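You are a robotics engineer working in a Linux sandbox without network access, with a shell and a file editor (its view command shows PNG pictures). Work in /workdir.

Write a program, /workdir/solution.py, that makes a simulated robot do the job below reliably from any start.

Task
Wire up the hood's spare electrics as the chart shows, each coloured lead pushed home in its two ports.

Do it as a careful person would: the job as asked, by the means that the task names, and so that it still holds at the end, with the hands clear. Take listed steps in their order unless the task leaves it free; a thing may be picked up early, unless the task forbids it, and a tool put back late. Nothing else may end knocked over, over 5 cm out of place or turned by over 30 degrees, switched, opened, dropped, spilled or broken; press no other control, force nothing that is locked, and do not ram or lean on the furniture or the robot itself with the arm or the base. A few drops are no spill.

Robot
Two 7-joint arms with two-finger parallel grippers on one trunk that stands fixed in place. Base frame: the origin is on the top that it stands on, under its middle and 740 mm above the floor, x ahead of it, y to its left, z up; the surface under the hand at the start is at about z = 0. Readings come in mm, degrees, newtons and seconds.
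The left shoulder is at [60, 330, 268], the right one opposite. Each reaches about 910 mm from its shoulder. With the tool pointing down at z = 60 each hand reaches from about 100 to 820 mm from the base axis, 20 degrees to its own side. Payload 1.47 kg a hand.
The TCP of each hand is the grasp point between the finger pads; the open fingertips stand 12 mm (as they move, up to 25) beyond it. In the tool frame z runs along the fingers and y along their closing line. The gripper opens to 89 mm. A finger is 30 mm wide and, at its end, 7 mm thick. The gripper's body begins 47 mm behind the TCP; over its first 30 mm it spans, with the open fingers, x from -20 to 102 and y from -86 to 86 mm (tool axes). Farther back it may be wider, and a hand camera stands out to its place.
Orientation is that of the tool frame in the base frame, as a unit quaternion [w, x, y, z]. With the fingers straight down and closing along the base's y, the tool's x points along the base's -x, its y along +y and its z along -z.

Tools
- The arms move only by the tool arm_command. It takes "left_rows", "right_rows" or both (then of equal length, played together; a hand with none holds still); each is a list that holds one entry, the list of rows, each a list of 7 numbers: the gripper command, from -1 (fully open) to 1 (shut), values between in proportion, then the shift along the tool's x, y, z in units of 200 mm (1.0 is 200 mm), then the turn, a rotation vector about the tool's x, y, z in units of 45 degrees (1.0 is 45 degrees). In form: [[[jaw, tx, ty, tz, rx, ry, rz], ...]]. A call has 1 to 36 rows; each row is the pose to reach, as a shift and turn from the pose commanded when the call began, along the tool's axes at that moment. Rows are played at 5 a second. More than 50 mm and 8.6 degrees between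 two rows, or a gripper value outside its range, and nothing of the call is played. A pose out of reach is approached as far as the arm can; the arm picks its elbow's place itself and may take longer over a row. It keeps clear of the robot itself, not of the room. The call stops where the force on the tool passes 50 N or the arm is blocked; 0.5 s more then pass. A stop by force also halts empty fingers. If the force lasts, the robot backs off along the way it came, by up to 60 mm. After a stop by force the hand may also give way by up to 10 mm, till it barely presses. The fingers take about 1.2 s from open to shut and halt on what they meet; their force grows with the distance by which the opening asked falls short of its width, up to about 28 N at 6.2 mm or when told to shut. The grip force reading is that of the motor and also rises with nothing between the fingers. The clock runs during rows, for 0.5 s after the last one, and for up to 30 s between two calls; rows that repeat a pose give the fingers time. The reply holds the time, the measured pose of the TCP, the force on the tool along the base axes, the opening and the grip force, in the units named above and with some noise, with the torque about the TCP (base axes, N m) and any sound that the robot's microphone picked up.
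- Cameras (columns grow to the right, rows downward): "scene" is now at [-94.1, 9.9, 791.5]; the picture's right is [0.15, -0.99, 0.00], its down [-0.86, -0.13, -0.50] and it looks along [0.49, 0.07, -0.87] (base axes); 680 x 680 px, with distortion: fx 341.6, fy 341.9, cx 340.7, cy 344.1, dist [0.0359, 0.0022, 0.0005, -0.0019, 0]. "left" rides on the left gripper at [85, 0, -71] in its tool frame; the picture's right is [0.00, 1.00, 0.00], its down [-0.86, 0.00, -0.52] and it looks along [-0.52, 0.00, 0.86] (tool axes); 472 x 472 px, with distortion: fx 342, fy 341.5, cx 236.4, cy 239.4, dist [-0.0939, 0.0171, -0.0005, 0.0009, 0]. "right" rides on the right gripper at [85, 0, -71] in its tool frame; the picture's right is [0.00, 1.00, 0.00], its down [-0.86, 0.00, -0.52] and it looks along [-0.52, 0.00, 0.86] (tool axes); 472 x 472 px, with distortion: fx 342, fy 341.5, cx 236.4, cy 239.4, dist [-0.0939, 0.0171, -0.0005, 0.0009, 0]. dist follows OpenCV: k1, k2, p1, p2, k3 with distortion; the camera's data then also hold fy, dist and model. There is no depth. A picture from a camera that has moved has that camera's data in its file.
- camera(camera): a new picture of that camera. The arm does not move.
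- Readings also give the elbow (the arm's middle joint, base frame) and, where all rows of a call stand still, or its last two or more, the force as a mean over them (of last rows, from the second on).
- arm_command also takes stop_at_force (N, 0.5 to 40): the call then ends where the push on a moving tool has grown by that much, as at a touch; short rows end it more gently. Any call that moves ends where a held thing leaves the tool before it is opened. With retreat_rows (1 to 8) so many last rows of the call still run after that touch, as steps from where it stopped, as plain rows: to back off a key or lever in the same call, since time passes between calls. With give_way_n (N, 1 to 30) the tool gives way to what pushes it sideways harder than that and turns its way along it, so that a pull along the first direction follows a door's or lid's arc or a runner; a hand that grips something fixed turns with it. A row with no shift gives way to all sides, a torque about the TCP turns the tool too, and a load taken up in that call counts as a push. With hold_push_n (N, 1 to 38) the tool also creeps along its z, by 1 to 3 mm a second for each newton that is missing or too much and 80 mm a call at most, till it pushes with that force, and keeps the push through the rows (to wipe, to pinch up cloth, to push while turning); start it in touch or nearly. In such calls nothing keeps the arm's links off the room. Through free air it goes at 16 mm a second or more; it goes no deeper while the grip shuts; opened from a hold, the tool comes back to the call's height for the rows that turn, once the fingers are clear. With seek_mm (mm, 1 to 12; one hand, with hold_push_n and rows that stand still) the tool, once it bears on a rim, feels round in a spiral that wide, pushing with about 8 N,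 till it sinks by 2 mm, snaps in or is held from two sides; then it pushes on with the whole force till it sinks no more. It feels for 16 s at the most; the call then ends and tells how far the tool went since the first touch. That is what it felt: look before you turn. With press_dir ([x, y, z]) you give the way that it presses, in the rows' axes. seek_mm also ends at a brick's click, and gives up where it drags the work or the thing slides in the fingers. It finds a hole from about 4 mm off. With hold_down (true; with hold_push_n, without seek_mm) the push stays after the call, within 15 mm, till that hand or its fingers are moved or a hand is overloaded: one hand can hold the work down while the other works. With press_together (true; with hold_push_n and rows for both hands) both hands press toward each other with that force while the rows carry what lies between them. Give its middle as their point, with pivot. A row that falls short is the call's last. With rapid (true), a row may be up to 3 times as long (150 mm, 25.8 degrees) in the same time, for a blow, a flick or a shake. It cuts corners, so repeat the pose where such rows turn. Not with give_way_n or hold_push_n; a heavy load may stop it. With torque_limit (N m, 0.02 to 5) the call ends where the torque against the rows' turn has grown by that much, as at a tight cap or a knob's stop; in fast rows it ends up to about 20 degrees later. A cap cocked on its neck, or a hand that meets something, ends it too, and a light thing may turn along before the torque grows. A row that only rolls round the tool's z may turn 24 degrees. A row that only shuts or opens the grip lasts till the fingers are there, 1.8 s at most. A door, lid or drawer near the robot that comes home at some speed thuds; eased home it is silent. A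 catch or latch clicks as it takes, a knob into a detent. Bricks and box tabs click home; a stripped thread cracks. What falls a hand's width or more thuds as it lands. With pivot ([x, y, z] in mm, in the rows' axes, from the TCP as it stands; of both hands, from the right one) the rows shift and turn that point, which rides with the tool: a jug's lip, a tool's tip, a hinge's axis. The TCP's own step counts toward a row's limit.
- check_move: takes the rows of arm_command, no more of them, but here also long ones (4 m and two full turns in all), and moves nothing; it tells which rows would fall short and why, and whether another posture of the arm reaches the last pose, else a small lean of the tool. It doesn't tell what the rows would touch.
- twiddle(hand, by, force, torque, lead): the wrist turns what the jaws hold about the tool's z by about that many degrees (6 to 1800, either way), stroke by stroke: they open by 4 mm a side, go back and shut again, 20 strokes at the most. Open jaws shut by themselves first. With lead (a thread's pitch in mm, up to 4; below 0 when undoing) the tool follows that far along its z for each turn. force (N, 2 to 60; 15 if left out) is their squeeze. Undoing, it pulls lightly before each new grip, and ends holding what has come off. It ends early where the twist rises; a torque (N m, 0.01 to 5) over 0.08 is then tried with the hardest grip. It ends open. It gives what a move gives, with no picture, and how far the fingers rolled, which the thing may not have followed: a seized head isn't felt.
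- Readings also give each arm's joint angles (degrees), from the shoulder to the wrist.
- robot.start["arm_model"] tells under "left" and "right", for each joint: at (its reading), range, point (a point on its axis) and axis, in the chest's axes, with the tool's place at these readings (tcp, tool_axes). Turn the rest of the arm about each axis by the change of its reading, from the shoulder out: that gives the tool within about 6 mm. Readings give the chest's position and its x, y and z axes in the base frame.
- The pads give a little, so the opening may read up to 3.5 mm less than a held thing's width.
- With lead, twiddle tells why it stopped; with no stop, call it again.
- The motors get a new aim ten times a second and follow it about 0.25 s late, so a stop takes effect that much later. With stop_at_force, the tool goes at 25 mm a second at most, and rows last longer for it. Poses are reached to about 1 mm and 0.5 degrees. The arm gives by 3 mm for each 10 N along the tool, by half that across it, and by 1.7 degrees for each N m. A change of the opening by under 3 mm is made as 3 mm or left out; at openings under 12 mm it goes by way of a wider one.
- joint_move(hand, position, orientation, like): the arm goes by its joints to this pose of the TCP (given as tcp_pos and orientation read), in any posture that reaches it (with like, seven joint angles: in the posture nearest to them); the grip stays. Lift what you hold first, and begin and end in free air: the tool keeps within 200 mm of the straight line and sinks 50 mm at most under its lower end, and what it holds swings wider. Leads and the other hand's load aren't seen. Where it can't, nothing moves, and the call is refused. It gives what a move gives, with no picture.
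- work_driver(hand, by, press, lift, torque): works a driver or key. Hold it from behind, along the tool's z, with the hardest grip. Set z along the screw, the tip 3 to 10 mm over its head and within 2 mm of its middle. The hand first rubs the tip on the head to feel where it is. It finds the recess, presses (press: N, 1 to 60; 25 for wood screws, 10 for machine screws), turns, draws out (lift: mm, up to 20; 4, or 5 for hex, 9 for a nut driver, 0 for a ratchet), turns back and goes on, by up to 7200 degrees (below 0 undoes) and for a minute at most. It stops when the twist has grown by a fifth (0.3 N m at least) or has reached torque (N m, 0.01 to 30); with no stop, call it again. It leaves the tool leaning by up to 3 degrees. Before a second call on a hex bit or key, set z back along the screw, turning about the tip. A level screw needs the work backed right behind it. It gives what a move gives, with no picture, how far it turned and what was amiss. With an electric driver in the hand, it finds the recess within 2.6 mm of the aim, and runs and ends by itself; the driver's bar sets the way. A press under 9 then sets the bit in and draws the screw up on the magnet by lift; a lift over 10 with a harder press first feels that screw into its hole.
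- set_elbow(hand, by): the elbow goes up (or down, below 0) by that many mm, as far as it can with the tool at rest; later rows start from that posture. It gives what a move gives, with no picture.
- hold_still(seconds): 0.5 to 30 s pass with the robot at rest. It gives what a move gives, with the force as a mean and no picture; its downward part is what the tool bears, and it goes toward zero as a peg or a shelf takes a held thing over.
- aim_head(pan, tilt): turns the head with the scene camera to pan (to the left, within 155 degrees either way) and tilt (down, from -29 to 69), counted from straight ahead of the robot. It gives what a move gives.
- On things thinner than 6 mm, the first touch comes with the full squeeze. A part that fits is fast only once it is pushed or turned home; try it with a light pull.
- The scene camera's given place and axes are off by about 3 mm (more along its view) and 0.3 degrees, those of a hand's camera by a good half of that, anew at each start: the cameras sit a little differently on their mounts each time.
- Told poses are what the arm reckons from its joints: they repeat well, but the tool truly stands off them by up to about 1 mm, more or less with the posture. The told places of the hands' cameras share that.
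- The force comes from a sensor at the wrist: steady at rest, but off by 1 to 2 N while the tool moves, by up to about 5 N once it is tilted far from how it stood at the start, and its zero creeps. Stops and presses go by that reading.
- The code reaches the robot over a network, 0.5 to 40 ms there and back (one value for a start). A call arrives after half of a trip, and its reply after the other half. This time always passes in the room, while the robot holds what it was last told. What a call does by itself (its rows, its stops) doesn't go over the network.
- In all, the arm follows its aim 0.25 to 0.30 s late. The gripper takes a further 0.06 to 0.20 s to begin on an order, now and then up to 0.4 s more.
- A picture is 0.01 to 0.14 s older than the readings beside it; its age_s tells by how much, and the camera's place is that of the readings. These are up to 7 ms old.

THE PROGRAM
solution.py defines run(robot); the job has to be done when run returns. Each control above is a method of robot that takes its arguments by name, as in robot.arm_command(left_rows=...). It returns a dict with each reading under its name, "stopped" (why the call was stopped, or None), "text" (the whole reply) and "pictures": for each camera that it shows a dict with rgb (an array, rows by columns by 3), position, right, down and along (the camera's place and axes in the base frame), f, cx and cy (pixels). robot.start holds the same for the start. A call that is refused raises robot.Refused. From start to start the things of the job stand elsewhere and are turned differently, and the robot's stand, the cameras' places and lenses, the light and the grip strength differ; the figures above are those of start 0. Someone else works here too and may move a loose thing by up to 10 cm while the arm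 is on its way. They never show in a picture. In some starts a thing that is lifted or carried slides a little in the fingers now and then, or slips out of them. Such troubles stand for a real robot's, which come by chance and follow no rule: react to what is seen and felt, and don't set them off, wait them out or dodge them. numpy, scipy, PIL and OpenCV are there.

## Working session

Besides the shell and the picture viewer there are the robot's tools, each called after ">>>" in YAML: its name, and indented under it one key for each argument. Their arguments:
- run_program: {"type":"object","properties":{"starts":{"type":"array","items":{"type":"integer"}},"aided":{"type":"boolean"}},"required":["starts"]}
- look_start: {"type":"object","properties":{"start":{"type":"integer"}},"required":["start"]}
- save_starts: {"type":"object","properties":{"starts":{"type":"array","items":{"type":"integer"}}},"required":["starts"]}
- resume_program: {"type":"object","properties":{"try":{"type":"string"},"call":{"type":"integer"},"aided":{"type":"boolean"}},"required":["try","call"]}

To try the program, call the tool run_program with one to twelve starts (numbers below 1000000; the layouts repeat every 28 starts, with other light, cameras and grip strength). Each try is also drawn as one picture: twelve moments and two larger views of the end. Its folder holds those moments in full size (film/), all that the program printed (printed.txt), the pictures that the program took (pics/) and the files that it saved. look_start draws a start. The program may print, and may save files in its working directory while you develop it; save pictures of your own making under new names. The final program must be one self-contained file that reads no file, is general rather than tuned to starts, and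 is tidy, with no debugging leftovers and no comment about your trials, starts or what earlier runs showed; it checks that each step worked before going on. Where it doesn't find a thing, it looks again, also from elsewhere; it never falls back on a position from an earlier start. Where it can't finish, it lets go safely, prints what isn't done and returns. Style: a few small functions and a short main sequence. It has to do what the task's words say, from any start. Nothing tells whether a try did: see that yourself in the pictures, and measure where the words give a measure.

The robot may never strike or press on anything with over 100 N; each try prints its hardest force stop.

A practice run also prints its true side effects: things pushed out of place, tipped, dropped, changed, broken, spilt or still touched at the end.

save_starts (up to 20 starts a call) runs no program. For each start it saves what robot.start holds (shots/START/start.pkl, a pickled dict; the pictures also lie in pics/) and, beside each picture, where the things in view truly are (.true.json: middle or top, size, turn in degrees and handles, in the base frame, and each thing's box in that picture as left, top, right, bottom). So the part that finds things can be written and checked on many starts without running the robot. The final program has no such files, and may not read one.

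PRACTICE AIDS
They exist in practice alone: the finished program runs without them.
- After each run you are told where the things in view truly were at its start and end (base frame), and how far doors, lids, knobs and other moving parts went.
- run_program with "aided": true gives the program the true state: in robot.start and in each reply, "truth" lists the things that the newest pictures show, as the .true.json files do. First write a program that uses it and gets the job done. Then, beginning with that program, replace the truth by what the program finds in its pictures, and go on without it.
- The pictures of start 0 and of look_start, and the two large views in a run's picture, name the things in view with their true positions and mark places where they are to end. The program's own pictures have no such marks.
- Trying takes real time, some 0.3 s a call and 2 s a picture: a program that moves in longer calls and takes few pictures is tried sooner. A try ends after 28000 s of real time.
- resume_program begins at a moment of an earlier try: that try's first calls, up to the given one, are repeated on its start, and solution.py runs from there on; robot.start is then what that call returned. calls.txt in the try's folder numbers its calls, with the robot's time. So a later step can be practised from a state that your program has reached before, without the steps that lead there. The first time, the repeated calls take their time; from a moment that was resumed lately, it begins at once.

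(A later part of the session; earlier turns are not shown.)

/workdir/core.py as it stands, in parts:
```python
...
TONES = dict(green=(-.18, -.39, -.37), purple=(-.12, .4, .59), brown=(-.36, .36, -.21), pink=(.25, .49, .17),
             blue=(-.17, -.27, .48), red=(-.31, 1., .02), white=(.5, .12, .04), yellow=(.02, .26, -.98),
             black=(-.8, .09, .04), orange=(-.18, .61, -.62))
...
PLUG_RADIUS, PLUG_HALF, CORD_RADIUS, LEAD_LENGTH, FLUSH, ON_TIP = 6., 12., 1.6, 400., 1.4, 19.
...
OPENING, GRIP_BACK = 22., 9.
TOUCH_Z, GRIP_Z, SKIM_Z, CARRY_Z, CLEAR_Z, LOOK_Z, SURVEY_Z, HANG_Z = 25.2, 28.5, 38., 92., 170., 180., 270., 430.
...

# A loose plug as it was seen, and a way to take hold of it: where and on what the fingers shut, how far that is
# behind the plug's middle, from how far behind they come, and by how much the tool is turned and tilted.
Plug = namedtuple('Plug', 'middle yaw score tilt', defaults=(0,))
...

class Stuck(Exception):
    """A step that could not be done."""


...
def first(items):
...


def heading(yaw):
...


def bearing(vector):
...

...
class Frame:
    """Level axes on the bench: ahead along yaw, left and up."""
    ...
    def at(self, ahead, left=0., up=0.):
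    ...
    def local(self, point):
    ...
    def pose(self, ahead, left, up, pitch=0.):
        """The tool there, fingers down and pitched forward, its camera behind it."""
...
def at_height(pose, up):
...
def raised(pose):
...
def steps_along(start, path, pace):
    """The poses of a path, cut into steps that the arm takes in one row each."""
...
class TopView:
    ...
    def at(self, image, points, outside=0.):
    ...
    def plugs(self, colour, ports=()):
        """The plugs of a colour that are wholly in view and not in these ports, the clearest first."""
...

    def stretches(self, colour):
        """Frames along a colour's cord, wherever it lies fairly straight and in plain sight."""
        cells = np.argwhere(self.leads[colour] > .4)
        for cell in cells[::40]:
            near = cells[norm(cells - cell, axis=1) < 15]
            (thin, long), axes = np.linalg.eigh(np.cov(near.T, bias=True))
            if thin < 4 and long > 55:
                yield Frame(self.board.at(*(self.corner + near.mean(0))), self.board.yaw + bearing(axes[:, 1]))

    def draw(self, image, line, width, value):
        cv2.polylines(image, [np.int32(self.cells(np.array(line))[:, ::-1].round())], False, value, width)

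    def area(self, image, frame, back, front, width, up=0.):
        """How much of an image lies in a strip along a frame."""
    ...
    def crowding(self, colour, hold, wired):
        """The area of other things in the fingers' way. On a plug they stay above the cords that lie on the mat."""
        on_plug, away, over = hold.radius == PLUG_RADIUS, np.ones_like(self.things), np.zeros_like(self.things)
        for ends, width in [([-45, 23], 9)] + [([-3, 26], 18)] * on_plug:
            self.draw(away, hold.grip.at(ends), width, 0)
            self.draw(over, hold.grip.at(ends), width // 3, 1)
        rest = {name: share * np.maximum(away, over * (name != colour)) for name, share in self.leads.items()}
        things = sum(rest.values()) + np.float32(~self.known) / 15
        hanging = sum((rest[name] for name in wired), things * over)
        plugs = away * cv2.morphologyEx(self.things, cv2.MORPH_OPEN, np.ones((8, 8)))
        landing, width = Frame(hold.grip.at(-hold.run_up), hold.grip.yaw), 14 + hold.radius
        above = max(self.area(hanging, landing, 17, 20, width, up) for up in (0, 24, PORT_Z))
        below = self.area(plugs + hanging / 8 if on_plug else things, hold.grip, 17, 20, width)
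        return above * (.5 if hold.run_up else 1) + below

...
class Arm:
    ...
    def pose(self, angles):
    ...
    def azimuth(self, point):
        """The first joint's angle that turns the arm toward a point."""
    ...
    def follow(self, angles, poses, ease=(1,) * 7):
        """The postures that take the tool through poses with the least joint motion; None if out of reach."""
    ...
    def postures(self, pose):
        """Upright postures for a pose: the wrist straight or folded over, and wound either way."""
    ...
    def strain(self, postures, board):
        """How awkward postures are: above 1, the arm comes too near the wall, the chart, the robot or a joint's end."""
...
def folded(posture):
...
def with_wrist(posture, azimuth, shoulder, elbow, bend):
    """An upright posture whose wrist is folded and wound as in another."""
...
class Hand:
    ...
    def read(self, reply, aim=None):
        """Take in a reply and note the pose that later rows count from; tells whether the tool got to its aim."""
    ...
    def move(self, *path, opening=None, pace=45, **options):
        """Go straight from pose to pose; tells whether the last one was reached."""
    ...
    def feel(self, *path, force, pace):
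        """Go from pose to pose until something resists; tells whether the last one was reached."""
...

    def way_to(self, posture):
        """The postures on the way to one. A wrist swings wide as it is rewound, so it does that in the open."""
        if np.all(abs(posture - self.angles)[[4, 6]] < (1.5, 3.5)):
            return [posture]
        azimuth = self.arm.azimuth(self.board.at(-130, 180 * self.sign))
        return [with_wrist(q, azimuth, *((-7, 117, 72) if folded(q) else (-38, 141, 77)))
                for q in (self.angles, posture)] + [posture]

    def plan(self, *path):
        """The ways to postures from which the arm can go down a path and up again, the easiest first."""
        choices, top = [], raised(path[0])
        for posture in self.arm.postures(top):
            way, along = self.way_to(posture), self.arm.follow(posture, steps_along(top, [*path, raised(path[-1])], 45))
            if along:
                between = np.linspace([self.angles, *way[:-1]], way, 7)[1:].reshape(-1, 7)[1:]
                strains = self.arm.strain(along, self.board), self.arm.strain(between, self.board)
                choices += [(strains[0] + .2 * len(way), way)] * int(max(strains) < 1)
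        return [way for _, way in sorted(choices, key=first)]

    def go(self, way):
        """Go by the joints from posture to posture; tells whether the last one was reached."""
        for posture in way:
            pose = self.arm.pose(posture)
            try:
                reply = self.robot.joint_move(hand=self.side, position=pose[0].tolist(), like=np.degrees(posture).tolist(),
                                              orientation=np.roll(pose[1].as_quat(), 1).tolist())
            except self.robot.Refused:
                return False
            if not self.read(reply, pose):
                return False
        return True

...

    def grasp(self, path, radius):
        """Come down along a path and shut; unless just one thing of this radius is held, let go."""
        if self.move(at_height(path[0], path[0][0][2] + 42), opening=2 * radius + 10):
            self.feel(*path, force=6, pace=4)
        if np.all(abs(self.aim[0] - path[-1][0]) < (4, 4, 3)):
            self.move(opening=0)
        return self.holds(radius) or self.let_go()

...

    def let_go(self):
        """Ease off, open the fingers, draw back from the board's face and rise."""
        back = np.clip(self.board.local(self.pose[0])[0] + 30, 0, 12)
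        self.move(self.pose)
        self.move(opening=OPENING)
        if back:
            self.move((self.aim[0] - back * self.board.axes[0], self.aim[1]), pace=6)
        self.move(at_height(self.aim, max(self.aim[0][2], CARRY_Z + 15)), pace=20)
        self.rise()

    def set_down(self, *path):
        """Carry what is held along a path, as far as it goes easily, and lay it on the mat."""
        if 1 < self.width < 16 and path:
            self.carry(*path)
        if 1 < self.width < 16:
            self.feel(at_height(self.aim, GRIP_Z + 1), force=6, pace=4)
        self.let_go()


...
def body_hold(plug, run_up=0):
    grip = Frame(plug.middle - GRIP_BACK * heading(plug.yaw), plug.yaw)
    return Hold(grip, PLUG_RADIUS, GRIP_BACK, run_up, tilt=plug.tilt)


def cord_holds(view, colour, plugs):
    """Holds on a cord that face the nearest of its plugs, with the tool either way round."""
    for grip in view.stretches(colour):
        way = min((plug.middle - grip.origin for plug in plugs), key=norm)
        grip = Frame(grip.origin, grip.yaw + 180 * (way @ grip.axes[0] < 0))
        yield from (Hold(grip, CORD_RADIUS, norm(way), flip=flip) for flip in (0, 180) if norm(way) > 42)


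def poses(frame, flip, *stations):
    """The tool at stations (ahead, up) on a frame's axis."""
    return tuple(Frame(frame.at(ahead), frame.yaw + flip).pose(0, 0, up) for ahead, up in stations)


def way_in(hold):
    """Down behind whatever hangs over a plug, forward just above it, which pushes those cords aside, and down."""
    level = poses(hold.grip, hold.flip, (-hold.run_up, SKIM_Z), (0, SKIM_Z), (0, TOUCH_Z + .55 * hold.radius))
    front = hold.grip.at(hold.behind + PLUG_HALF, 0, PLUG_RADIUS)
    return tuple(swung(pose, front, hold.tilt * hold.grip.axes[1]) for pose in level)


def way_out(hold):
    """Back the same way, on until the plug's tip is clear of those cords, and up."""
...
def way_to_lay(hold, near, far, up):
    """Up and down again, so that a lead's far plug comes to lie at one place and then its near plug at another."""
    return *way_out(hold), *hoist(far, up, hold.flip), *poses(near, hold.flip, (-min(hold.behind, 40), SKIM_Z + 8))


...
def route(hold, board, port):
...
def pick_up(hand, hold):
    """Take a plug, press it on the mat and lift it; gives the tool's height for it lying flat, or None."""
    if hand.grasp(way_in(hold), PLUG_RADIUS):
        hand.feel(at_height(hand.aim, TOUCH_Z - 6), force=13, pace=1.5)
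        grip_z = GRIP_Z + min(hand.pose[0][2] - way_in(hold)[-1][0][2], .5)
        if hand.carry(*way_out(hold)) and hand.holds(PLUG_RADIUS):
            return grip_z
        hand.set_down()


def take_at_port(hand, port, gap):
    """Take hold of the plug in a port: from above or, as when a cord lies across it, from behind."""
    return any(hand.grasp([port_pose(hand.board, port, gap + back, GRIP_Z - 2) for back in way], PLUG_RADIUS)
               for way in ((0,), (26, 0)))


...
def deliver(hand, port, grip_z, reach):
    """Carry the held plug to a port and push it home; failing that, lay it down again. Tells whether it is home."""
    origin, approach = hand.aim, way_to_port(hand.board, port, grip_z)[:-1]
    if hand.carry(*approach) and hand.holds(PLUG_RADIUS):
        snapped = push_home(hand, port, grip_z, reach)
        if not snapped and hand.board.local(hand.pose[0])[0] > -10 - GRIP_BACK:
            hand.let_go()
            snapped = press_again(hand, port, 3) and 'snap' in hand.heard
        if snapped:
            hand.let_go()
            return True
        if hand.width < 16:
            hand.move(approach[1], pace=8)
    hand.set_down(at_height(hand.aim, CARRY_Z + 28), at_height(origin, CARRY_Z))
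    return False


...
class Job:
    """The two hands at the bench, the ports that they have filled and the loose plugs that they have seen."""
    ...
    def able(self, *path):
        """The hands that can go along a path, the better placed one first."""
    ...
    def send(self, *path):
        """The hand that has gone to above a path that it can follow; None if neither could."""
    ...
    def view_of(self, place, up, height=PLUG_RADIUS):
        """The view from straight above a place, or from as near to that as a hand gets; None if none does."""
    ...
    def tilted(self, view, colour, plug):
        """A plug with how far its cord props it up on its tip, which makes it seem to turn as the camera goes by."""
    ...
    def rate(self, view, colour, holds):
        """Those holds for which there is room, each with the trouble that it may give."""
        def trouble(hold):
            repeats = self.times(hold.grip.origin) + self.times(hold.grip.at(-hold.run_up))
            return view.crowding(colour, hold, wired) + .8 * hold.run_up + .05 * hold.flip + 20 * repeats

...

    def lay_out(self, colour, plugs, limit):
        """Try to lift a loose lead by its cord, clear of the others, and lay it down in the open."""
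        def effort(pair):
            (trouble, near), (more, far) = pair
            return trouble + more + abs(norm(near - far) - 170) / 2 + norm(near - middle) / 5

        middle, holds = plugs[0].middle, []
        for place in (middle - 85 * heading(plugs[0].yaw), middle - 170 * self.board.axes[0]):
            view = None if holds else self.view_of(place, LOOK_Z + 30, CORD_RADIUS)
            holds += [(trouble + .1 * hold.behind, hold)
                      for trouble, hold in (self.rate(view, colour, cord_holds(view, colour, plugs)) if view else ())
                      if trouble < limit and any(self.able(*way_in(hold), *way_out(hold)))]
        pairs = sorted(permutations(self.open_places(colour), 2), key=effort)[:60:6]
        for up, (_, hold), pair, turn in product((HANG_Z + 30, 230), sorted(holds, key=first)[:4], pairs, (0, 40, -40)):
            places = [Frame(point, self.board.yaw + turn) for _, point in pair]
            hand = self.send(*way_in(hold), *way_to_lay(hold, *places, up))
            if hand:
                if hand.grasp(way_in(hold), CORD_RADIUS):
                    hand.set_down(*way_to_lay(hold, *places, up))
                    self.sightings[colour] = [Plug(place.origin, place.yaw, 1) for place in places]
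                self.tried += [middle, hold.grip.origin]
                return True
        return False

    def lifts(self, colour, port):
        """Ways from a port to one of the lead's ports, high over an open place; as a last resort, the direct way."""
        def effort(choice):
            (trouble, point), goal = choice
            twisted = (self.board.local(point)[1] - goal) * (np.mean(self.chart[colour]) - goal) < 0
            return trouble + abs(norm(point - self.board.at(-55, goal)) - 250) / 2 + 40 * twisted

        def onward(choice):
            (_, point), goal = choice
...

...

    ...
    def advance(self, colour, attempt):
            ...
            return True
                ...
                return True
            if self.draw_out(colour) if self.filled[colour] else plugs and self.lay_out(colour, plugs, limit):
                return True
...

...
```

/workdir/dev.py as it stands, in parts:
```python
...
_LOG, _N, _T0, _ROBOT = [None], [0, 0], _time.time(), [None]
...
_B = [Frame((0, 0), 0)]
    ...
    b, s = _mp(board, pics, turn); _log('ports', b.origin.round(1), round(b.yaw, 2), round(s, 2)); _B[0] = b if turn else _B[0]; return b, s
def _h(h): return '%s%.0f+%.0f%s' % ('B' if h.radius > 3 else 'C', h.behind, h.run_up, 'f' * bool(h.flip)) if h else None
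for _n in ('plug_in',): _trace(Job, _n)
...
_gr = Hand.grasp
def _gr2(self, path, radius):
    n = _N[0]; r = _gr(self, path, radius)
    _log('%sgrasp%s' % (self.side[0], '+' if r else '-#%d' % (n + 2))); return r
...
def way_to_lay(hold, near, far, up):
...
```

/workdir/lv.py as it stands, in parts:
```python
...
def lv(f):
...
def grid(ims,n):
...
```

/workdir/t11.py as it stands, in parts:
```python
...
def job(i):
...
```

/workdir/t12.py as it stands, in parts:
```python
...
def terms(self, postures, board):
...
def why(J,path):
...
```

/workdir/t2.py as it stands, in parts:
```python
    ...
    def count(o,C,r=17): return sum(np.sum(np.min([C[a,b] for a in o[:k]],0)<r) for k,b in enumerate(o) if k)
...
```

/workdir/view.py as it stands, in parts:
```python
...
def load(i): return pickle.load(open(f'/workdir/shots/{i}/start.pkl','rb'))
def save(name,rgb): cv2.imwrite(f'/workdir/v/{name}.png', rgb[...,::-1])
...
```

```bash
cd /workdir && grep -n "plug_in" runs/026_start232/log.txt | grep green; awk '/> plug_in +green/{c++} c==1' runs/026_start232/log.txt | head -30 | cut -c1-220; echo; awk '/> plug_in +green/{c++} c==1' runs/026_start204/log.txt | head -16 | cut -c1-160; cat t11.py | head -20
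```

```text
394:> plug_in  green
849:> plug_in  green
945:> plug_in  green
> plug_in  green
   #363 t804 R joint [-311.8, -54.6, 545.1] y-28 w21.7 F[0, 0, -1] j[-45, 0, 98, -167, -88, -15] el139 
< park right = None
   #364 t806 L joint [-62.6, 346.5, 179.3] y-50 w21.7 F[0, 0, 0] j[-64, -7, 169, 7, 84, -126] el706 
   #366 t807 L arm_c1 [-62.1, 347.3, 180.2] y-50 w21.7 F[1, 0, 0] j[-64, -7, 169, 7, 84, -126] el708 
find v30 (Plug(-82,390 y-14 s0.91) Plug(-73,425 y-15 s0.90))
   # holds v30 B9+0:1 B9+24:20
   # holds v30 B9+0:2 B9+24:20
LAY40#367
   #368 t811 L joint [-110.2, 221.2, 282.7] y-61 w21.7 F[0, 0, 0] j[-38, 0, 141, 0, 77, -126] el607 
   #369 t818 L joint [-59.3, 203.6, 281.8] y25 w21.7 F[0, 0, 0] j[-7, 6, 117, 169, -72, 142] el468 
   #370 joint_move REFUSED it found no way there; nothing moved
   #371 t819 L joint [-59.6, 203.3, 281.8] y24 w21.7 F[0, 0, 0] j[-7, 6, 117, 169, -72, 142] el468 
   #372 t824 L joint [-110.7, 220.1, 282.6] y-47 w21.7 F[0, 1, 0] j[-38, 0, 141, 0, 77, -112] el605 
   #373 t826 L joint [-124.4, 363.4, 210.2] y-50 w21.7 F[1, 1, 0] j[-62, -2, 164, 14, 83, -111] el678 
   #375 t826 L arm_c1 [-124.4, 363.4, 210.1] y-50 w21.7 F[0, 1, 0] j[-62, -2, 164, 14, 83, -111] el677 
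   # holds v31 C147+0:1 C141+0:1 C156+0:1 C162+0:1 C90+0:1 C84+0:1 C99+0:1 C104+0:1 C109+0:1 C102+0:1 C122+0:1 C69+0:1
v31 none
   # took 33
   # holds v30 B9+0:1 B9+24:20
   # holds v30 B9+0:2 B9+24:20
LAY100#376
   #377 t850 L joint [-110.5, 220.5, 283.0] y-47 w21.7 F[0, 1, 0] j[-38, 0, 141, 0, 77, -111] el606 
   #378 t855 L joint [-59.4, 203.1, 281.9] y25 w21.7 F[0, 0, 0] j[-7, 4, 117, 168, -72, 143] el467 
   #379 joint_move REFUSED it found no way there; nothing moved
   #380 t856 L joint [-59.4, 203.1, 282.0] y24 w21.7 F[0, 1, -1] j[-7, 4, 117, 168, -72, 142] el468 
   #381 t862 L joint [-110.7, 220.3, 283.0] y-47 w21.7 F[0, 0, 0] j[-38, 0, 141, 0, 77, -112] el607 
   #382 t863 L joint [-124.9, 363.7, 209.6] y-50 w21.7 F[0, 0, 0] j[-62, -1, 164, 14, 83, -111] el679 
   #384 t864 L arm_c1 [-124.6, 363.7, 209.8] y-50 w21.7 F[0, 0, 0] j[-62, -2, 164, 14, 83, -111] el679 
   # holds v32 C147+0:1 C95+0:1 C85+0:1 C109+0:1 C75+0:1 C114+0:1 C141+0:1 C128+0:1 C156+0:1 C121+0:1 C137+0:1 C107+0:1

> plug_in  green
   #396 t898 R joint [-387.9, -126.2, 545.1] y-116 w22.1 F[1, 0, 1] j[-45, 0, 98, 167, -88, 60] el134 
< park right = None
   #397 t901 L joint [-63.1, 348.6, 179.3] y-50 w22.1 F[1, 0, -1] j[-63, -7, 169, 7, 84, -126] el706 
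   #399 t901 L arm_c1 [-62.6, 347.6, 179.9] y-50 w22.1 F[0, 0, 0] j[-63, -7, 169, 7, 84, -126] el707 
find v35 (Plug(-82,391 y-15 s0.91) Plug(-73,425 y-15 s0.91))
   # holds v35 B9+0:2 B9+24:20
   #401 t905 L joint [-110.0, 221.2, 282.5] y-61 w22.1 F[0, 0, -1] j[-38, 0, 141, 0, 77, -126] el607 
   #402 t911 L joint [-58.9, 203.3, 282.7] y24 w22.1 F[1, 0, -1] j[-7, 4, 117, 169, -72, 142] el468 
   #403 t913 L joint [-90.7, 393.9, 169.8] y-15 w22.1 F[0, 0, 0] j[-35, -15, 157, 170, -58, 143] el502 
   #405 t914 L arm_c3 [-91.0, 393.1, 80.1] y-15 w21.6 F[0, 0, -1] j[-21, -18, 165, 169, -36, 141] el483 
   #406 t918 L arm_c15 [-91.1, 393.0, 28.7] y-15 w22.1 F[0, 0, -1] j[-8, -21, 166, 172, -22, 136] el462 
   #407 t919 L arm_c1 [-90.9, 393.2, 28.6] y-15 w12.0 F[0, 0, -1] j[-8, -21, 166, 172, -22, 136] el462 
lgrasp+
   #408 t920 L arm_c7 [-91.0, 392.9, 27.8] y-15 w12.0 F[0, 0, -1] j[-8, -21, 166, 172, -22, 136] el462 stopped in row 5 (left hand): the force on the tool chang
   #409 t924 L arm_c8 [-105.2, 396.4, 92.8] y-15 w12.0 F[0, 0, -1] j[-21, -14, 162, 172, -38, 141] el487 
import core,pickle,sys,time
from core import *
from view import load
core.camera_error=lambda *a:np.zeros(3)
BS=pickle.load(open('boards.pkl','rb'))
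CH=dict(blue=[330,135],brown=[360,105],pink=[205,75],green=[300,45],purple=[235,15],orange=[-15,-235],white=[-45,-205],black=[-75,-295],red=[-105,-265],yellow=[-135,-325])
def job(i):
    class R: start=load(i)
    core.find_board=lambda r:Frame(*BS[i]); J=Job(R); J.chart=CH
    for h in J.hands: h.angles=with_wrist(h.angles,0,-45,98,88)
    return J
if __name__=='__main__':
  for i in map(int,sys.argv[1:]):
    J=job(i); out=[]; t=time.time()
    for c,ports in CH.items():
        for port in ports:
            J.filled={k:[] for k in TONES}; J.filled[c]=[port]; n=[0]; res=['%d:NONE'%port]
            def send(*path):
                n[0]+=1; h=next(J.able(*path),None)
                if h:
```

```bash
cd /workdir && cat > t22.py <<'EOF'
from t12 import *
for i,o,y in ((232,(391,-19),45.01),(204,(392.9,-18.2),45.13)):
    class R: start=load(i)
    core.find_board=lambda r:Frame(o,y); J=Job(R); B=J.board
    J.hands[0].angles=np.radians([J.hands[0].angles[0]*57.3,-64,-7,169,7,84,-126])
    print(i, B.local(J.hands[0].arm.base).round())
    for a,v,yaw,port in ((-82,390,-14,300),(-73,425,-15,300)):
        h=body_hold(Plug(B.at(a,v),B.yaw+yaw,1)); J.hands=J.hands[:1]; print(' plug',a,v); why(J,route(h,B,port))
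EOF
python t22.py
```

```text
232 [ 13. 481. 268.]
 plug -82 390
   left [  35 -105   37  171   39  112 -108] reach 2/19 [-91. 392.  82.] [  43. -112.   48.  178.   49.  113. -105.]
   left [121 -35 -16 157 169 -58 144] OK
   left [  69  -35   16  157 -169  -58  107] OK
 plug -73 425
   left [  52 -109   30  174   31  115  -94] reach 1/20 [-82. 427. 126.] [  52. -109.   30.  174.   31.  115.  -94.]
   left [136 -43 -15 162 168 -61 161] own:-3@4/20 j4:-6@4/20
   left [  75  -43   15  162 -168  -61  111] own:-3@4/20 j4:-6@4/20
204 [ 12. 482. 268.]
 plug -82 390
   left [ 164 -113  -39  170  -42  121    8] reach 2/19 [-91. 392.  82.] [ 145. -112.  -48.  178.  -49.  113.   -5.]
   left [120 -35 -16 157 169 -58 144] OK
   left [  68  -35   16  157 -169  -58  106] OK
 plug -73 425
   left [135 -43 -15 162 168 -61 160] own:-4@4/20 j4:-7@4/20
   left [  74  -43   15  162 -168  -61  110] own:-4@4/20 j4:-7@4/20
```

```bash
cd /workdir && cat > t22.py <<'EOF'
from t12 import *
for i,o,y in ((232,(391,-19),45.01),(204,(392.9,-18.2),45.13)):
    class R: start=load(i)
    core.find_board=lambda r:Frame(o,y); J=Job(R); B=J.board; H=J.hands[0]
    q=[q for q in H.arm.postures(Frame(B.at(-62.1,347.3),B.yaw-50).pose(0,0,180,-16)) if not folded(q)][0]; H.angles=q; print(i,np.degrees(q).round())
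    for a,v,yaw,port in ((-82,390,-14,300),):
        path=route(body_hold(Plug(B.at(a,v),B.yaw+yaw,1)),B,port); top=raised(path[0])
        print(len(H.plan(*path)))
        for p in H.arm.postures(top):
            way=H.way_to(p); between=np.linspace([H.angles,*way[:-1]],way,7)[1:].reshape(-1,7)[1:]
            print(np.degrees(way).round().astype(int).tolist(), '%.3f'%H.arm.strain(between,B), terms(H.arm,between,B))
            al=H.arm.follow(p,steps_along(top,[*path,raised(path[-1])],45)); print('   along',al and H.arm.strain(al,B))
EOF
python t22.py
```

```text
232 [  62.  -63.   -7.  169.    7.   84. -126.]
0
[[35, -105, 37, 171, 39, 112, -108]] 1.008 j4:-0@4/5
   along None
[[70, -38, 0, 141, 0, 77, -126], [70, -7, 0, 117, 168, -72, 143], [121, -35, -16, 157, 169, -58, 144]] 1.013 pole:-1@10/17
   along 0.6206365373203958
[[70, -38, 0, 141, 0, 77, -126], [70, -7, 0, 117, -168, -72, 107], [69, -35, 16, 157, -169, -58, 107]] 1.194 pole:-12@1/17
   along 0.5935986124739917
204 [  63.  -63.   -8.  169.    6.   84. -126.]
1
[[164, -113, -39, 170, -42, 121, 8]] 2.515 chart:-91@4/5 own:-3@1/5
   along None
[[70, -38, 0, 141, 0, 77, -126], [70, -7, 0, 117, 168, -72, 143], [120, -35, -16, 157, 169, -58, 144]] 0.987 
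   along 0.6014078251301267
[[70, -38, 0, 141, 0, 77, -126], [70, -7, 0, 117, -168, -72, 106], [68, -35, 16, 157, -169, -58, 106]] 1.169 pole:-10@1/17
   along 0.5987491731500105
```

```bash
cd /workdir && cat > t23.py <<'EOF'
from t12 import *
W=[np.radians([0,0,0,0,t,0,r]) for t in (0,168,-168) for r in (-143,-60,20,143)]
for i in range(28):
    J=job(i); B=J.board; out=[]
    for H in J.hands:
        az=H.arm.azimuth(B.at(-130,180*H.sign)); res=[]
        for a,b in combinations(W,2):
            if np.all(abs(a-b)[[4,6]]<(1.5,3.5)): continue
            res.append([H.arm.strain(np.linspace(*[with_wrist(q,az+t,*((-7,117,72) if folded(q) else (-38,141,77))) for q in (a,b)],7),B) for t in (0,-15,15,-30,30)])
        res=np.array(res); out.append('%s %s any3 %.2f any5 %.2f worst %.2f'%(H.side[0],(res<1).mean(0).round(2),(res[:,:3].min(1)<1).mean(),(res.min(1)<1).mean(),res[:,0].max()))
    print(i,round(B.yaw),*out)
EOF
python t23.py
```

```text
0 0 l [1.   1.   1.   1.   0.89] any3 1.00 any5 1.00 worst 0.07 r [1.   1.   1.   0.7  0.85] any3 1.00 any5 1.00 worst 0.07
1 0 l [1.   1.   0.93 1.   0.61] any3 1.00 any5 1.00 worst 0.07 r [1.   1.   1.   0.7  0.89] any3 1.00 any5 1.00 worst 0.07
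2 0 l [1.   1.   0.91 1.   0.57] any3 1.00 any5 1.00 worst 0.07 r [1.   1.   1.   0.61 1.  ] any3 1.00 any5 1.00 worst 0.07
3 0 l [1.   1.   0.89 1.   0.57] any3 1.00 any5 1.00 worst 0.07 r [1.   1.   1.   0.61 1.  ] any3 1.00 any5 1.00 worst 0.07
4 0 l [1.   1.   0.85 1.   0.31] any3 1.00 any5 1.00 worst 0.46 r [1.   1.   1.   0.41 1.  ] any3 1.00 any5 1.00 worst 0.07
5 0 l [1.   1.   1.   1.   0.76] any3 1.00 any5 1.00 worst 0.07 r [1.   1.   1.   0.67 1.  ] any3 1.00 any5 1.00 worst 0.07
6 0 l [1. 1. 1. 1. 1.] any3 1.00 any5 1.00 worst 0.07 r [1.   1.   0.31 0.7  0.07] any3 1.00 any5 1.00 worst 0.75
7 0 l [1.   1.   0.91 1.   0.57] any3 1.00 any5 1.00 worst 0.07 r [1.   1.   1.   0.61 1.  ] any3 1.00 any5 1.00 worst 0.07
8 45 l [0.57 0.91 0.04 0.67 0.  ] any3 0.91 any5 0.91 worst 1.88 r [1. 1. 1. 1. 1.] any3 1.00 any5 1.00 worst 0.07
9 0 l [1.   1.   0.91 1.   0.57] any3 1.00 any5 1.00 worst 0.07 r [1.   1.   1.   0.61 1.  ] any3 1.00 any5 1.00 worst 0.07
10 0 l [1.   1.   0.91 1.   0.57] any3 1.00 any5 1.00 worst 0.07 r [1.   1.   1.   0.61 1.  ] any3 1.00 any5 1.00 worst 0.07
11 0 l [1.   1.   1.   1.   0.89] any3 1.00 any5 1.00 worst 0.07 r [1.   1.   1.   0.7  0.87] any3 1.00 any5 1.00 worst 0.07
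12 0 l [1.   1.   0.89 1.   0.57] any3 1.00 any5 1.00 worst 0.07 r [1.   1.   1.   0.61 1.  ] any3 1.00 any5 1.00 worst 0.07
13 0 l [1.   1.   0.91 1.   0.57] any3 1.00 any5 1.00 worst 0.07 r [1.   1.   1.   0.61 1.  ] any3 1.00 any5 1.00 worst 0.07
14 0 l [1.   1.   0.91 1.   0.57] any3 1.00 any5 1.00 worst 0.07 r [1.   1.   1.   0.61 1.  ] any3 1.00 any5 1.00 worst 0.07
15 0 l [1.   1.   0.91 1.   0.59] any3 1.00 any5 1.00 worst 0.07 r [1.   1.   1.   0.61 1.  ] any3 1.00 any5 1.00 worst 0.07
16 0 l [1.   1.   0.91 1.   0.57] any3 1.00 any5 1.00 worst 0.07 r [1.   1.   1.   0.61 1.  ] any3 1.00 any5 1.00 worst 0.07
17 0 l [1.   1.   0.89 1.   0.57] any3 1.00 any5 1.00 worst 0.07 r [1.   1.   1.   0.61 1.  ] any3 1.00 any5 1.00 worst 0.07
18 1 l [1.   1.   0.76 1.   0.19] any3 1.00 any5 1.00 worst 0.98 r [1.   1.   1.   0.41 1.  ] any3 1.00 any5 1.00 worst 0.07
19 0 l [1.   1.   0.85 1.   0.31] any3 1.00 any5 1.00 worst 0.46 r [1.   1.   1.   0.41 1.  ] any3 1.00 any5 1.00 worst 0.07
20 1 l [1.   1.   0.8  1.   0.31] any3 1.00 any5 1.00 worst 0.62 r [1.   1.   1.   0.41 1.  ] any3 1.00 any5 1.00 worst 0.07
21 1 l [1.   1.   1.   1.   0.76] any3 1.00 any5 1.00 worst 0.07 r [1.   1.   1.   0.7  0.94] any3 1.00 any5 1.00 worst 0.07
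22 0 l [1.   1.   1.   1.   0.91] any3 1.00 any5 1.00 worst 0.07 r [1.   1.   1.   0.7  0.85] any3 1.00 any5 1.00 worst 0.07
23 1 l [1.   1.   0.85 1.   0.31] any3 1.00 any5 1.00 worst 0.43 r [1.   1.   1.   0.41 1.  ] any3 1.00 any5 1.00 worst 0.07
24 0 l [1.   1.   1.   1.   0.89] any3 1.00 any5 1.00 worst 0.07 r [1.   1.   1.   0.7  0.85] any3 1.00 any5 1.00 worst 0.07
25 0 l [1.   1.   1.   1.   0.78] any3 1.00 any5 1.00 worst 0.07 r [1.   1.   1.   0.7  0.76] any3 1.00 any5 1.00 worst 0.07
26 0 l [1.   1.   1.   1.   0.89] any3 1.00 any5 1.00 worst 0.07 r [1.   1.   1.   0.7  0.85] any3 1.00 any5 1.00 worst 0.07
27 0 l [1.   1.   0.91 1.   0.61] any3 1.00 any5 1.00 worst 0.07 r [1.   1.   1.   0.61 1.  ] any3 1.00 any5 1.00 worst 0.07
```

```bash
cd /workdir && python - <<'EOF'
s=open('core.py').read()
def cut(a,b,new):
    global s
    i=s.index(a); j=s.index(b,i); s=s[:i]+new+s[j:]
cut("    def way_to(self, posture):","    def go(self, way):",'''    def way_to(self, posture):
        """A clear way to a posture, or None. A wrist swings wide as it is rewound, so it does that in the open."""
        def clear(way):
            between = np.linspace([self.angles, *way[:-1]], way, 7)[1:].reshape(-1, 7)[1:]
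            return self.arm.strain(between, self.board) < 1

        azimuth = self.arm.azimuth(self.board.at(-130, 180 * self.sign))
        direct = [[posture]] * int(np.all(abs(posture - self.angles)[[4, 6]] < (1.5, 3.5)))
        detours = [[with_wrist(q, azimuth + turn, *((-7, 117, 72) if folded(q) else (-38, 141, 77)))
                    for q in (self.angles, posture)] + [posture] for turn in (0, -10, -20, 10)]
        return next(filter(clear, direct + detours), None)

    def plan(self, *path):
        """The ways to postures from which the arm can go down a path and up again, the easiest first."""
        choices, top = [], raised(path[0])
        for posture in self.arm.postures(top):
            along = self.arm.follow(posture, steps_along(top, [*path, raised(path[-1])], 45))
            strain = self.arm.strain(along, self.board) if along else np.inf
            way = strain < 1 and self.way_to(posture)
            if way:
                choices.append((strain + .2 * len(way), way))
        return [way for _, way in sorted(choices, key=first)]

''')
open('core.py','w').write(s)
EOF
python lv.py raw 199:20,29,31,32,33,34,48,89,103
```

```text
(no output)
```

View /workdir/v/a.png

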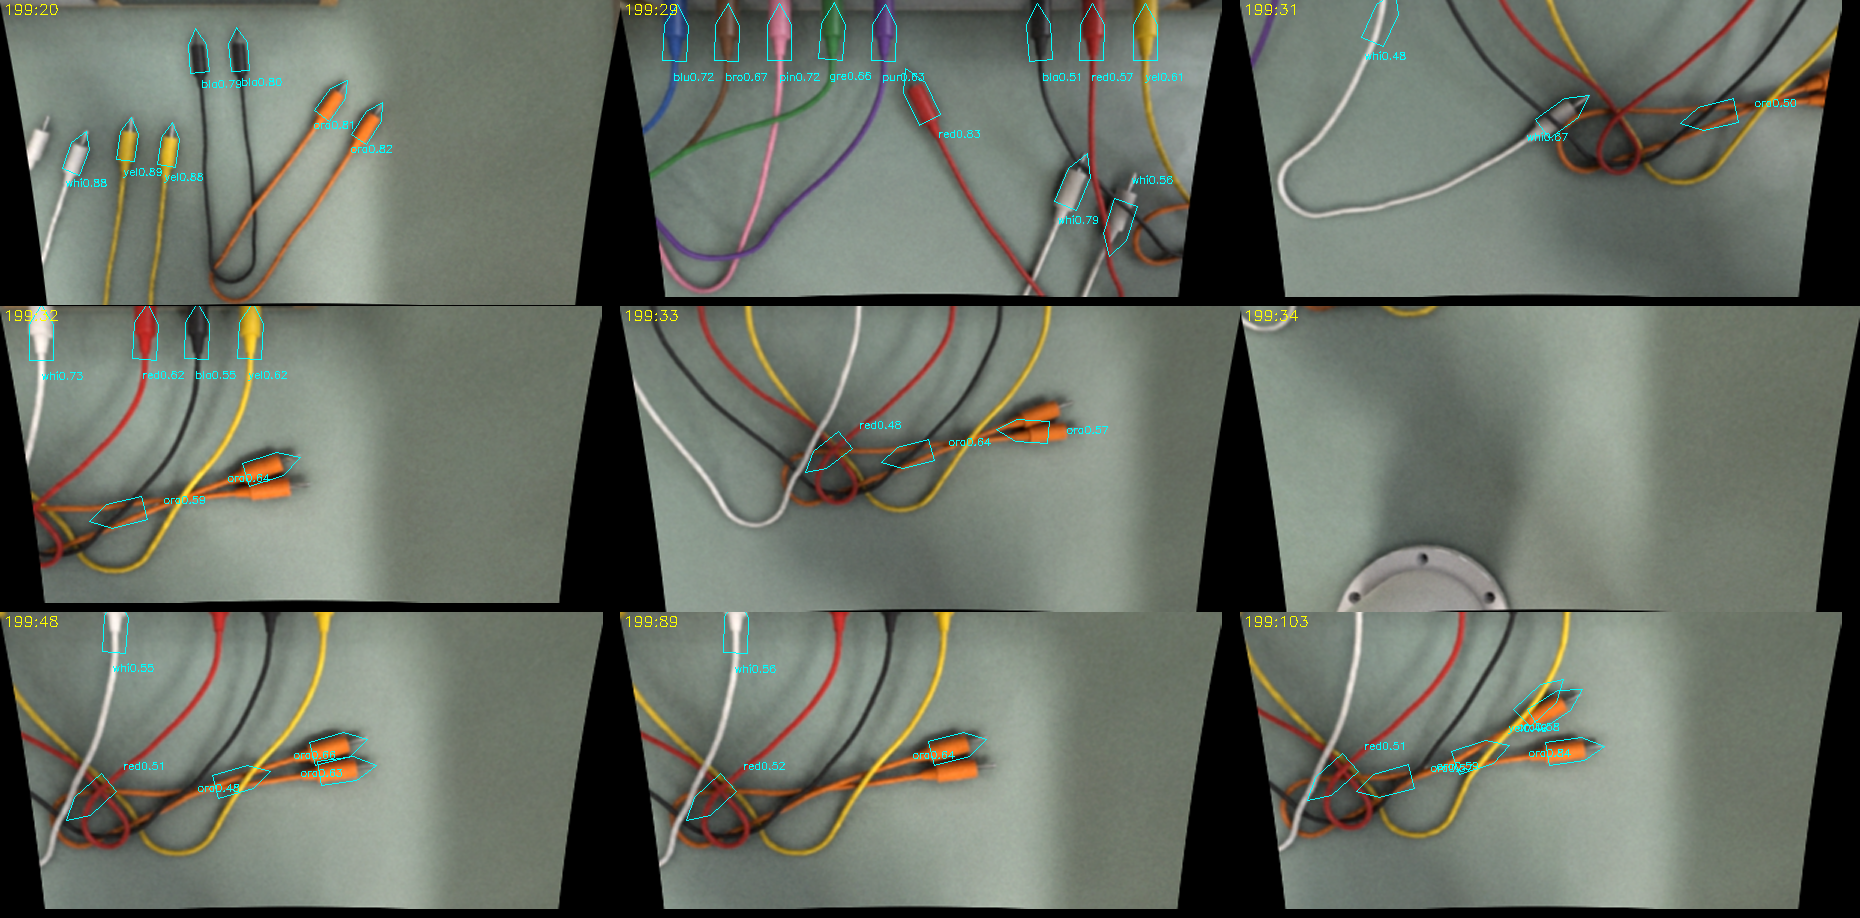

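```bash
cd /workdir && python - <<'EOF'
s=open('core.py').read()
def rep(a,b,n=1):
    global s
    assert s.count(a)==n,(a,s.count(a)); s=s.replace(a,b)
def cut(a,b,new):
    global s
    i=s.index(a); j=s.index(b,i); s=s[:i]+new+s[j:]
cut("# A loose plug as it was seen","class Stuck",'''# A loose plug as it was seen, and a way to take hold of a lead: where the fingers shut, the half width of what is
# there, how high over the mat they stay, from how far behind they come, and how the tool is turned and tilted.
Plug = namedtuple('Plug', 'middle yaw score tilt', defaults=(0,))
Hold = namedtuple('Hold', 'grip radius clearance run_up flip tilt', defaults=(0, 0, 0))


''')
cut("    def stretches(self","    def draw(self",'''    def stretches(self, colour):
        """Frames along a lead wherever it lies fairly straight, single or doubled, each with its half width there."""
        cells = np.argwhere(self.leads[colour] > .4)
        for cell in cells[::40]:
            offsets = cells - cell
            (thin, long), axes = np.linalg.eigh(np.cov(offsets[norm(offsets, axis=1) < 28].T, bias=True))
            across, along = (offsets @ axes).T
            low, high = np.percentile(across[(abs(along) < 19) & (abs(across) < 15)], (2, 98))
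            if long > 2 * thin + 50:
                middle = self.board.at(*(self.corner + cell + axes[:, 0] * (low + high) / 2))
                yield Frame(middle, self.board.yaw + bearing(axes[:, 1])), max((high - low) / 2, CORD_RADIUS)

''')
rep('''On a plug they stay above the cords that lie on the mat."""
        on_plug, away, over = hold.radius == PLUG_RADIUS, np.ones_like(self.things), np.zeros_like(self.things)
        for ends, width in [([-45, 23], 9)] + [([-3, 26], 18)] * on_plug:
''','''On a plug they stay above the cords that lie on the mat."""
        on_plug, away, over = hold.clearance > CORD_RADIUS, np.ones_like(self.things), np.zeros_like(self.things)
        for ends, width in ([-45, 0], 9), ([-3 if on_plug else -20, 26], int(2 * hold.radius + 6)):
''')
cut("    def grasp(self, path","    def let_go",'''    def grasp(self, path, radius=PLUG_RADIUS, least=PLUG_RADIUS):
        """Come down along a path and shut; unless something of a radius between these is held, let go."""
        if self.move(at_height(path[0], path[0][0][2] + 42), opening=2 * radius + 10):
            self.feel(*path, force=6, pace=4)
        if np.all(abs(self.aim[0] - path[-1][0]) < (4, 4, 3)):
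            self.move(opening=0)
        return self.holds(radius, least) or self.let_go()

    def holds(self, radius=PLUG_RADIUS, least=PLUG_RADIUS):
        return not self.opening and 2 * least - 2.5 < self.width < 2 * radius + 1.3

''')
rep("        self.move(opening=OPENING)\n        if back:","        self.move(opening=max(self.opening or self.width + 8, OPENING))\n        if back:")
rep("if 1 < self.width < 16 and path:","if path and self.holds(OPENING, CORD_RADIUS):")
rep("if 1 < self.width < 16:","if self.holds(OPENING, CORD_RADIUS):")
rep("        if hand.width < 16:\n","        if not hand.opening:\n")
s=s.replace("hand.holds(PLUG_RADIUS)","hand.holds()")
rep("hand.grasp(way_in(hold), PLUG_RADIUS)","hand.grasp(way_in(hold))")
rep("for back in way], PLUG_RADIUS)\n               for way in","for back in way])\n               for way in")
rep("hand.grasp(way_in(hold), CORD_RADIUS)","hand.grasp(way_in(hold), hold.radius, CORD_RADIUS)")
rep("Hold(grip, PLUG_RADIUS, GRIP_BACK, run_up, tilt=plug.tilt)","Hold(grip, PLUG_RADIUS, GRIP_Z - TOUCH_Z, run_up, tilt=plug.tilt)")
cut("def cord_holds(","def poses(",'''def loose_holds(view, colour, plug):
    """Holds anywhere along a lead, facing a plug of it or away from that."""
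    for grip, radius in view.stretches(colour):
        grip = Frame(grip.origin, grip.yaw + 180 * (grip.local(plug.middle + 30 * heading(plug.yaw))[0] < 0))
        yield from (Hold(grip, radius, CORD_RADIUS / 2, flip=flip) for flip in (0, 180))


''')
rep("TOUCH_Z + .55 * hold.radius))","TOUCH_Z + hold.clearance))")
rep("hold.grip.at(hold.behind + PLUG_HALF, 0","hold.grip.at(GRIP_BACK + PLUG_HALF, 0")
rep("(-min(hold.behind, 40), SKIM_Z + 8)","(-40, SKIM_Z + 8)")
rep("return view.crowding(colour, hold, wired) + .8 * hold.run_up + .05 * hold.flip + 20 * repeats","return view.crowding(colour, hold, wired) + .8 * hold.run_up + .05 * hold.flip + 20 * repeats")
cut("    def lay_out(self","        pairs = sorted(permutations",'''    def handholds(self, colour, plug, limit):
        """The best places to lift a loose lead by: a single cord near a plug, or else whatever of it is free."""
        for place in (plug.middle - 70 * heading(plug.yaw), plug.middle - 150 * self.board.axes[0]):
            view = self.view_of(place, LOOK_Z + 30, CORD_RADIUS)
            rated = self.rate(view, colour, loose_holds(view, colour, plug)) if view else []
            rated = [(trouble + 3 * hold.radius + norm(hold.grip.origin - plug.middle) / 10, hold) for trouble, hold in rated]
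            holds = [hold for trouble, hold in sorted(rated, key=first) if trouble < limit + 15]
            yield from islice((hold for hold in holds if any(self.able(*way_in(hold), *way_out(hold)))), 3)

    def lay_out(self, colour, plug, limit):
        """Try to lift a loose lead clear of the others and lay it down in the open."""
        def effort(pair):
            (trouble, near), (more, far) = pair
            return trouble + more + abs(norm(near - far) - 170) / 2 + norm(near - plug.middle) / 5

''')
cut("        for up, (_, hold), pair, turn in","    def lifts(",'''        for hold in self.handholds(colour, plug, limit):
            for up, pair, turn in product((HANG_Z + 30, 230), pairs, (0, 40, -40)):
                places = [Frame(point, self.board.yaw + turn) for _, point in pair]
                hand = self.send(*way_in(hold), *way_to_lay(hold, *places, up))
                if hand:
                    if hand.grasp(way_in(hold), hold.radius, CORD_RADIUS):
                        hand.set_down(*way_to_lay(hold, *places, up))
                        self.sightings[colour] = [Plug(place.origin, place.yaw, 1) for place in places]
                    self.tried += [plug.middle, hold.grip.origin]
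                    return True
        return False

''')
rep("else plugs and self.lay_out(colour, plugs, limit):","else plugs and self.lay_out(colour, plugs[0], limit):")
open('core.py','w').write(s)
s=open('dev.py').read()
rep("def _h(h): return '%s%.0f+%.0f%s' % ('B' if h.radius > 3 else 'C', h.behind, h.run_up, 'f' * bool(h.flip)) if h else None",
    "def _h(h): return ('B+%.0f' % h.run_up if h.clearance > 2 else 'C%.0f@%.0f,%.0f%s' % (h.radius, *_B[0].local(h.grip.origin)[:2], 'f' * bool(h.flip))) if h else None")
rep('''def _gr2(self, path, radius):
    n = _N[0]; r = _gr(self, path, radius)''','''def _gr2(self, path, *a):
    n = _N[0]; r = _gr(self, path, *a)''')
open('dev.py','w').write(s)
EOF
cat > t21.py <<'EOF'
import sys,glob,re,time
from lv import *
ims=[]; n=0
for d in sorted(glob.glob('runs/019_start*')+glob.glob('runs/020_start*')+glob.glob('runs/026_start*')):
    L=open(d+'/log.txt').read().split('\n'); filled={c:[] for c in TONES}; col=None; seen=set()
    for l in L:
        if l.startswith('> plug_in'): col=l.split()[-1]
        m=re.match(r'push(-?\d+)\+',l)
        if m: filled[col].append(int(m[1]))
        m=re.match(r'find v(\d+) \(Plug\((-?\d+),(-?\d+) y(-?\d+)',l)
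        if m: P=list(map(float,m.groups()[1:])); k=1
        m=re.match(r'   # holds v(\d+)(.*)',l)
        if l.startswith('LAY'): lay=1
        elif l.startswith('find'): lay=0
        if m and lay and (col,round(P[0]/20),round(P[1]/20)) not in seen:
            seen.add((col,round(P[0]/20),round(P[1]/20)))
            V=lv(f'{d}/view{int(m[1]):03d}.pkl'); B=V.board; plug=Plug(B.at(*P[:2]),B.yaw+P[2],1)
            J=Job.__new__(Job); J.board,J.filled,J.tried=B,filled,[]
            t=time.time(); H=[(t+3*h.radius+norm(h.grip.origin-plug.middle)/10,t,h) for t,h in J.rate(V,col,loose_holds(V,col,plug))]; H.sort(key=first)
            old=min([float(x) for x in re.findall(r':(\d+)',m[2])] or [999])
            if old>10 or H[0][2].radius>3: print(d[-3:],col,m[1],'old %.0f'%old,'|',' '.join('r%.1f d%.0f%s:%.0f'%(h.radius,norm(h.grip.origin-plug.middle),'f'*(h.flip>0),t) for _,t,h in H[:4]),len(H),'%.1fs'%(time.time()-t))
            if old>20:
                ims+=draw(V,1.1,[h.grip.at(*np.array([(-15,-h.radius-5),(15,-h.radius-5),(22,0),(15,h.radius+5),(-15,h.radius+5)]).T) for _,t,h in H[:2]],both=False,title=d[-3:]+col+m[1])
if ims: save('a',grid([i[:230] for i in ims[:20]],4))
EOF
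python t21.py
```

```text
145 pink 10 old 56 | r1.9 d78:2 r2.1 d82:2 r5.2 d23:6 r1.9 d78f:11 54 0.1s
148 red 28 old 1 | r5.4 d37:1 r1.7 d146:2 r1.6 d113:6 r2.0 d153:2 44 0.1s
152 green 12 old 153 | r2.3 d57:101 r2.2 d57:103 r4.0 d186:90 r2.3 d57f:110 62 0.1s
152 green 20 old 92 | r2.2 d142:99 r2.2 d142f:108 r9.7 d16:127 r9.7 d16f:136 76 0.1s
154 black 30 old 45 | r4.7 d43:51 r4.7 d43f:60 r2.9 d163:79 r3.2 d143:80 64 0.1s
154 black 44 old 74 | r2.8 d160:72 r2.6 d149:75 r3.2 d161:75 r3.9 d165:74 64 0.1s
162 green 16 old 19 | r7.1 d37:3 r8.5 d24:2 r8.0 d26:4 r9.0 d25:2 112 0.2s
176 orange 58 old 58 | r1.9 d66:33 r1.9 d66f:42 r1.6 d110:39 r1.6 d91:45 28 0.0s
180 green 12 old 138 | r3.9 d185:84 r3.9 d185f:93 r4.0 d186:94 r1.8 d138:107 44 0.1s
180 green 20 old 154 | r2.0 d130:66 r2.0 d130f:75 r2.0 d123:92 r2.0 d136:91 54 0.1s
182 yellow 21 old 11 | r2.5 d74:5 r2.7 d66:6 r1.9 d126:3 r1.9 d140:2 68 0.1s
182 black 30 old 249 | r9.7 d13f:152 r9.7 d12f:157 r9.7 d15f:162 r9.8 d17f:201 27 0.0s
182 black 36 old 234 | r1.8 d152:2 r1.7 d156:2 r2.1 d167:2 r3.5 d178:2 37 0.1s
182 black 45 old 999 | r3.3 d50:4 r3.3 d50f:13 r4.0 d53:10 r7.5 d59:6 27 0.0s
182 black 61 old 999 | r3.5 d40:556 r3.2 d47:581 r5.2 d117:568 r5.2 d117f:577 4 0.0s
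195 purple 11 old 77 | r8.0 d167:22 r8.0 d167f:31 r6.7 d169:47 r6.7 d169f:56 78 0.1s
199 orange 33 old 372 | r11.6 d9:111 r11.6 d9f:120 r12.1 d11:142 r12.1 d11f:151 51 0.1s
199 orange 43 old 999 | r10.7 d73:153 r11.4 d81:156 r10.7 d73f:162 r11.4 d81f:165 48 0.1s
199 orange 53 old 234 | r6.6 d109:177 r6.6 d109f:186 r4.8 d96:216 r6.5 d108:211 44 0.1s
199 orange 106 old 238 | r5.6 d6:39 r5.6 d6f:48 r5.3 d8:54 r5.3 d8f:63 49 0.1s
208 green 12 old 23 | r3.6 d184:98 r3.6 d184f:107 r2.0 d143:127 r2.0 d143f:136 54 0.1s
210 black 34 old 29 | r1.7 d129:25 r1.7 d129f:34 r1.9 d118:98 r4.9 d129:92 53 0.1s
223 brown 16 old 5 | r3.1 d95:21 r3.1 d95f:30 r2.2 d83:70 r2.6 d125:70 70 0.1s
232 orange 58 old 146 | r1.9 d44:157 r1.9 d44f:166 r5.2 d186:184 r5.2 d184:192 14 0.0s
```

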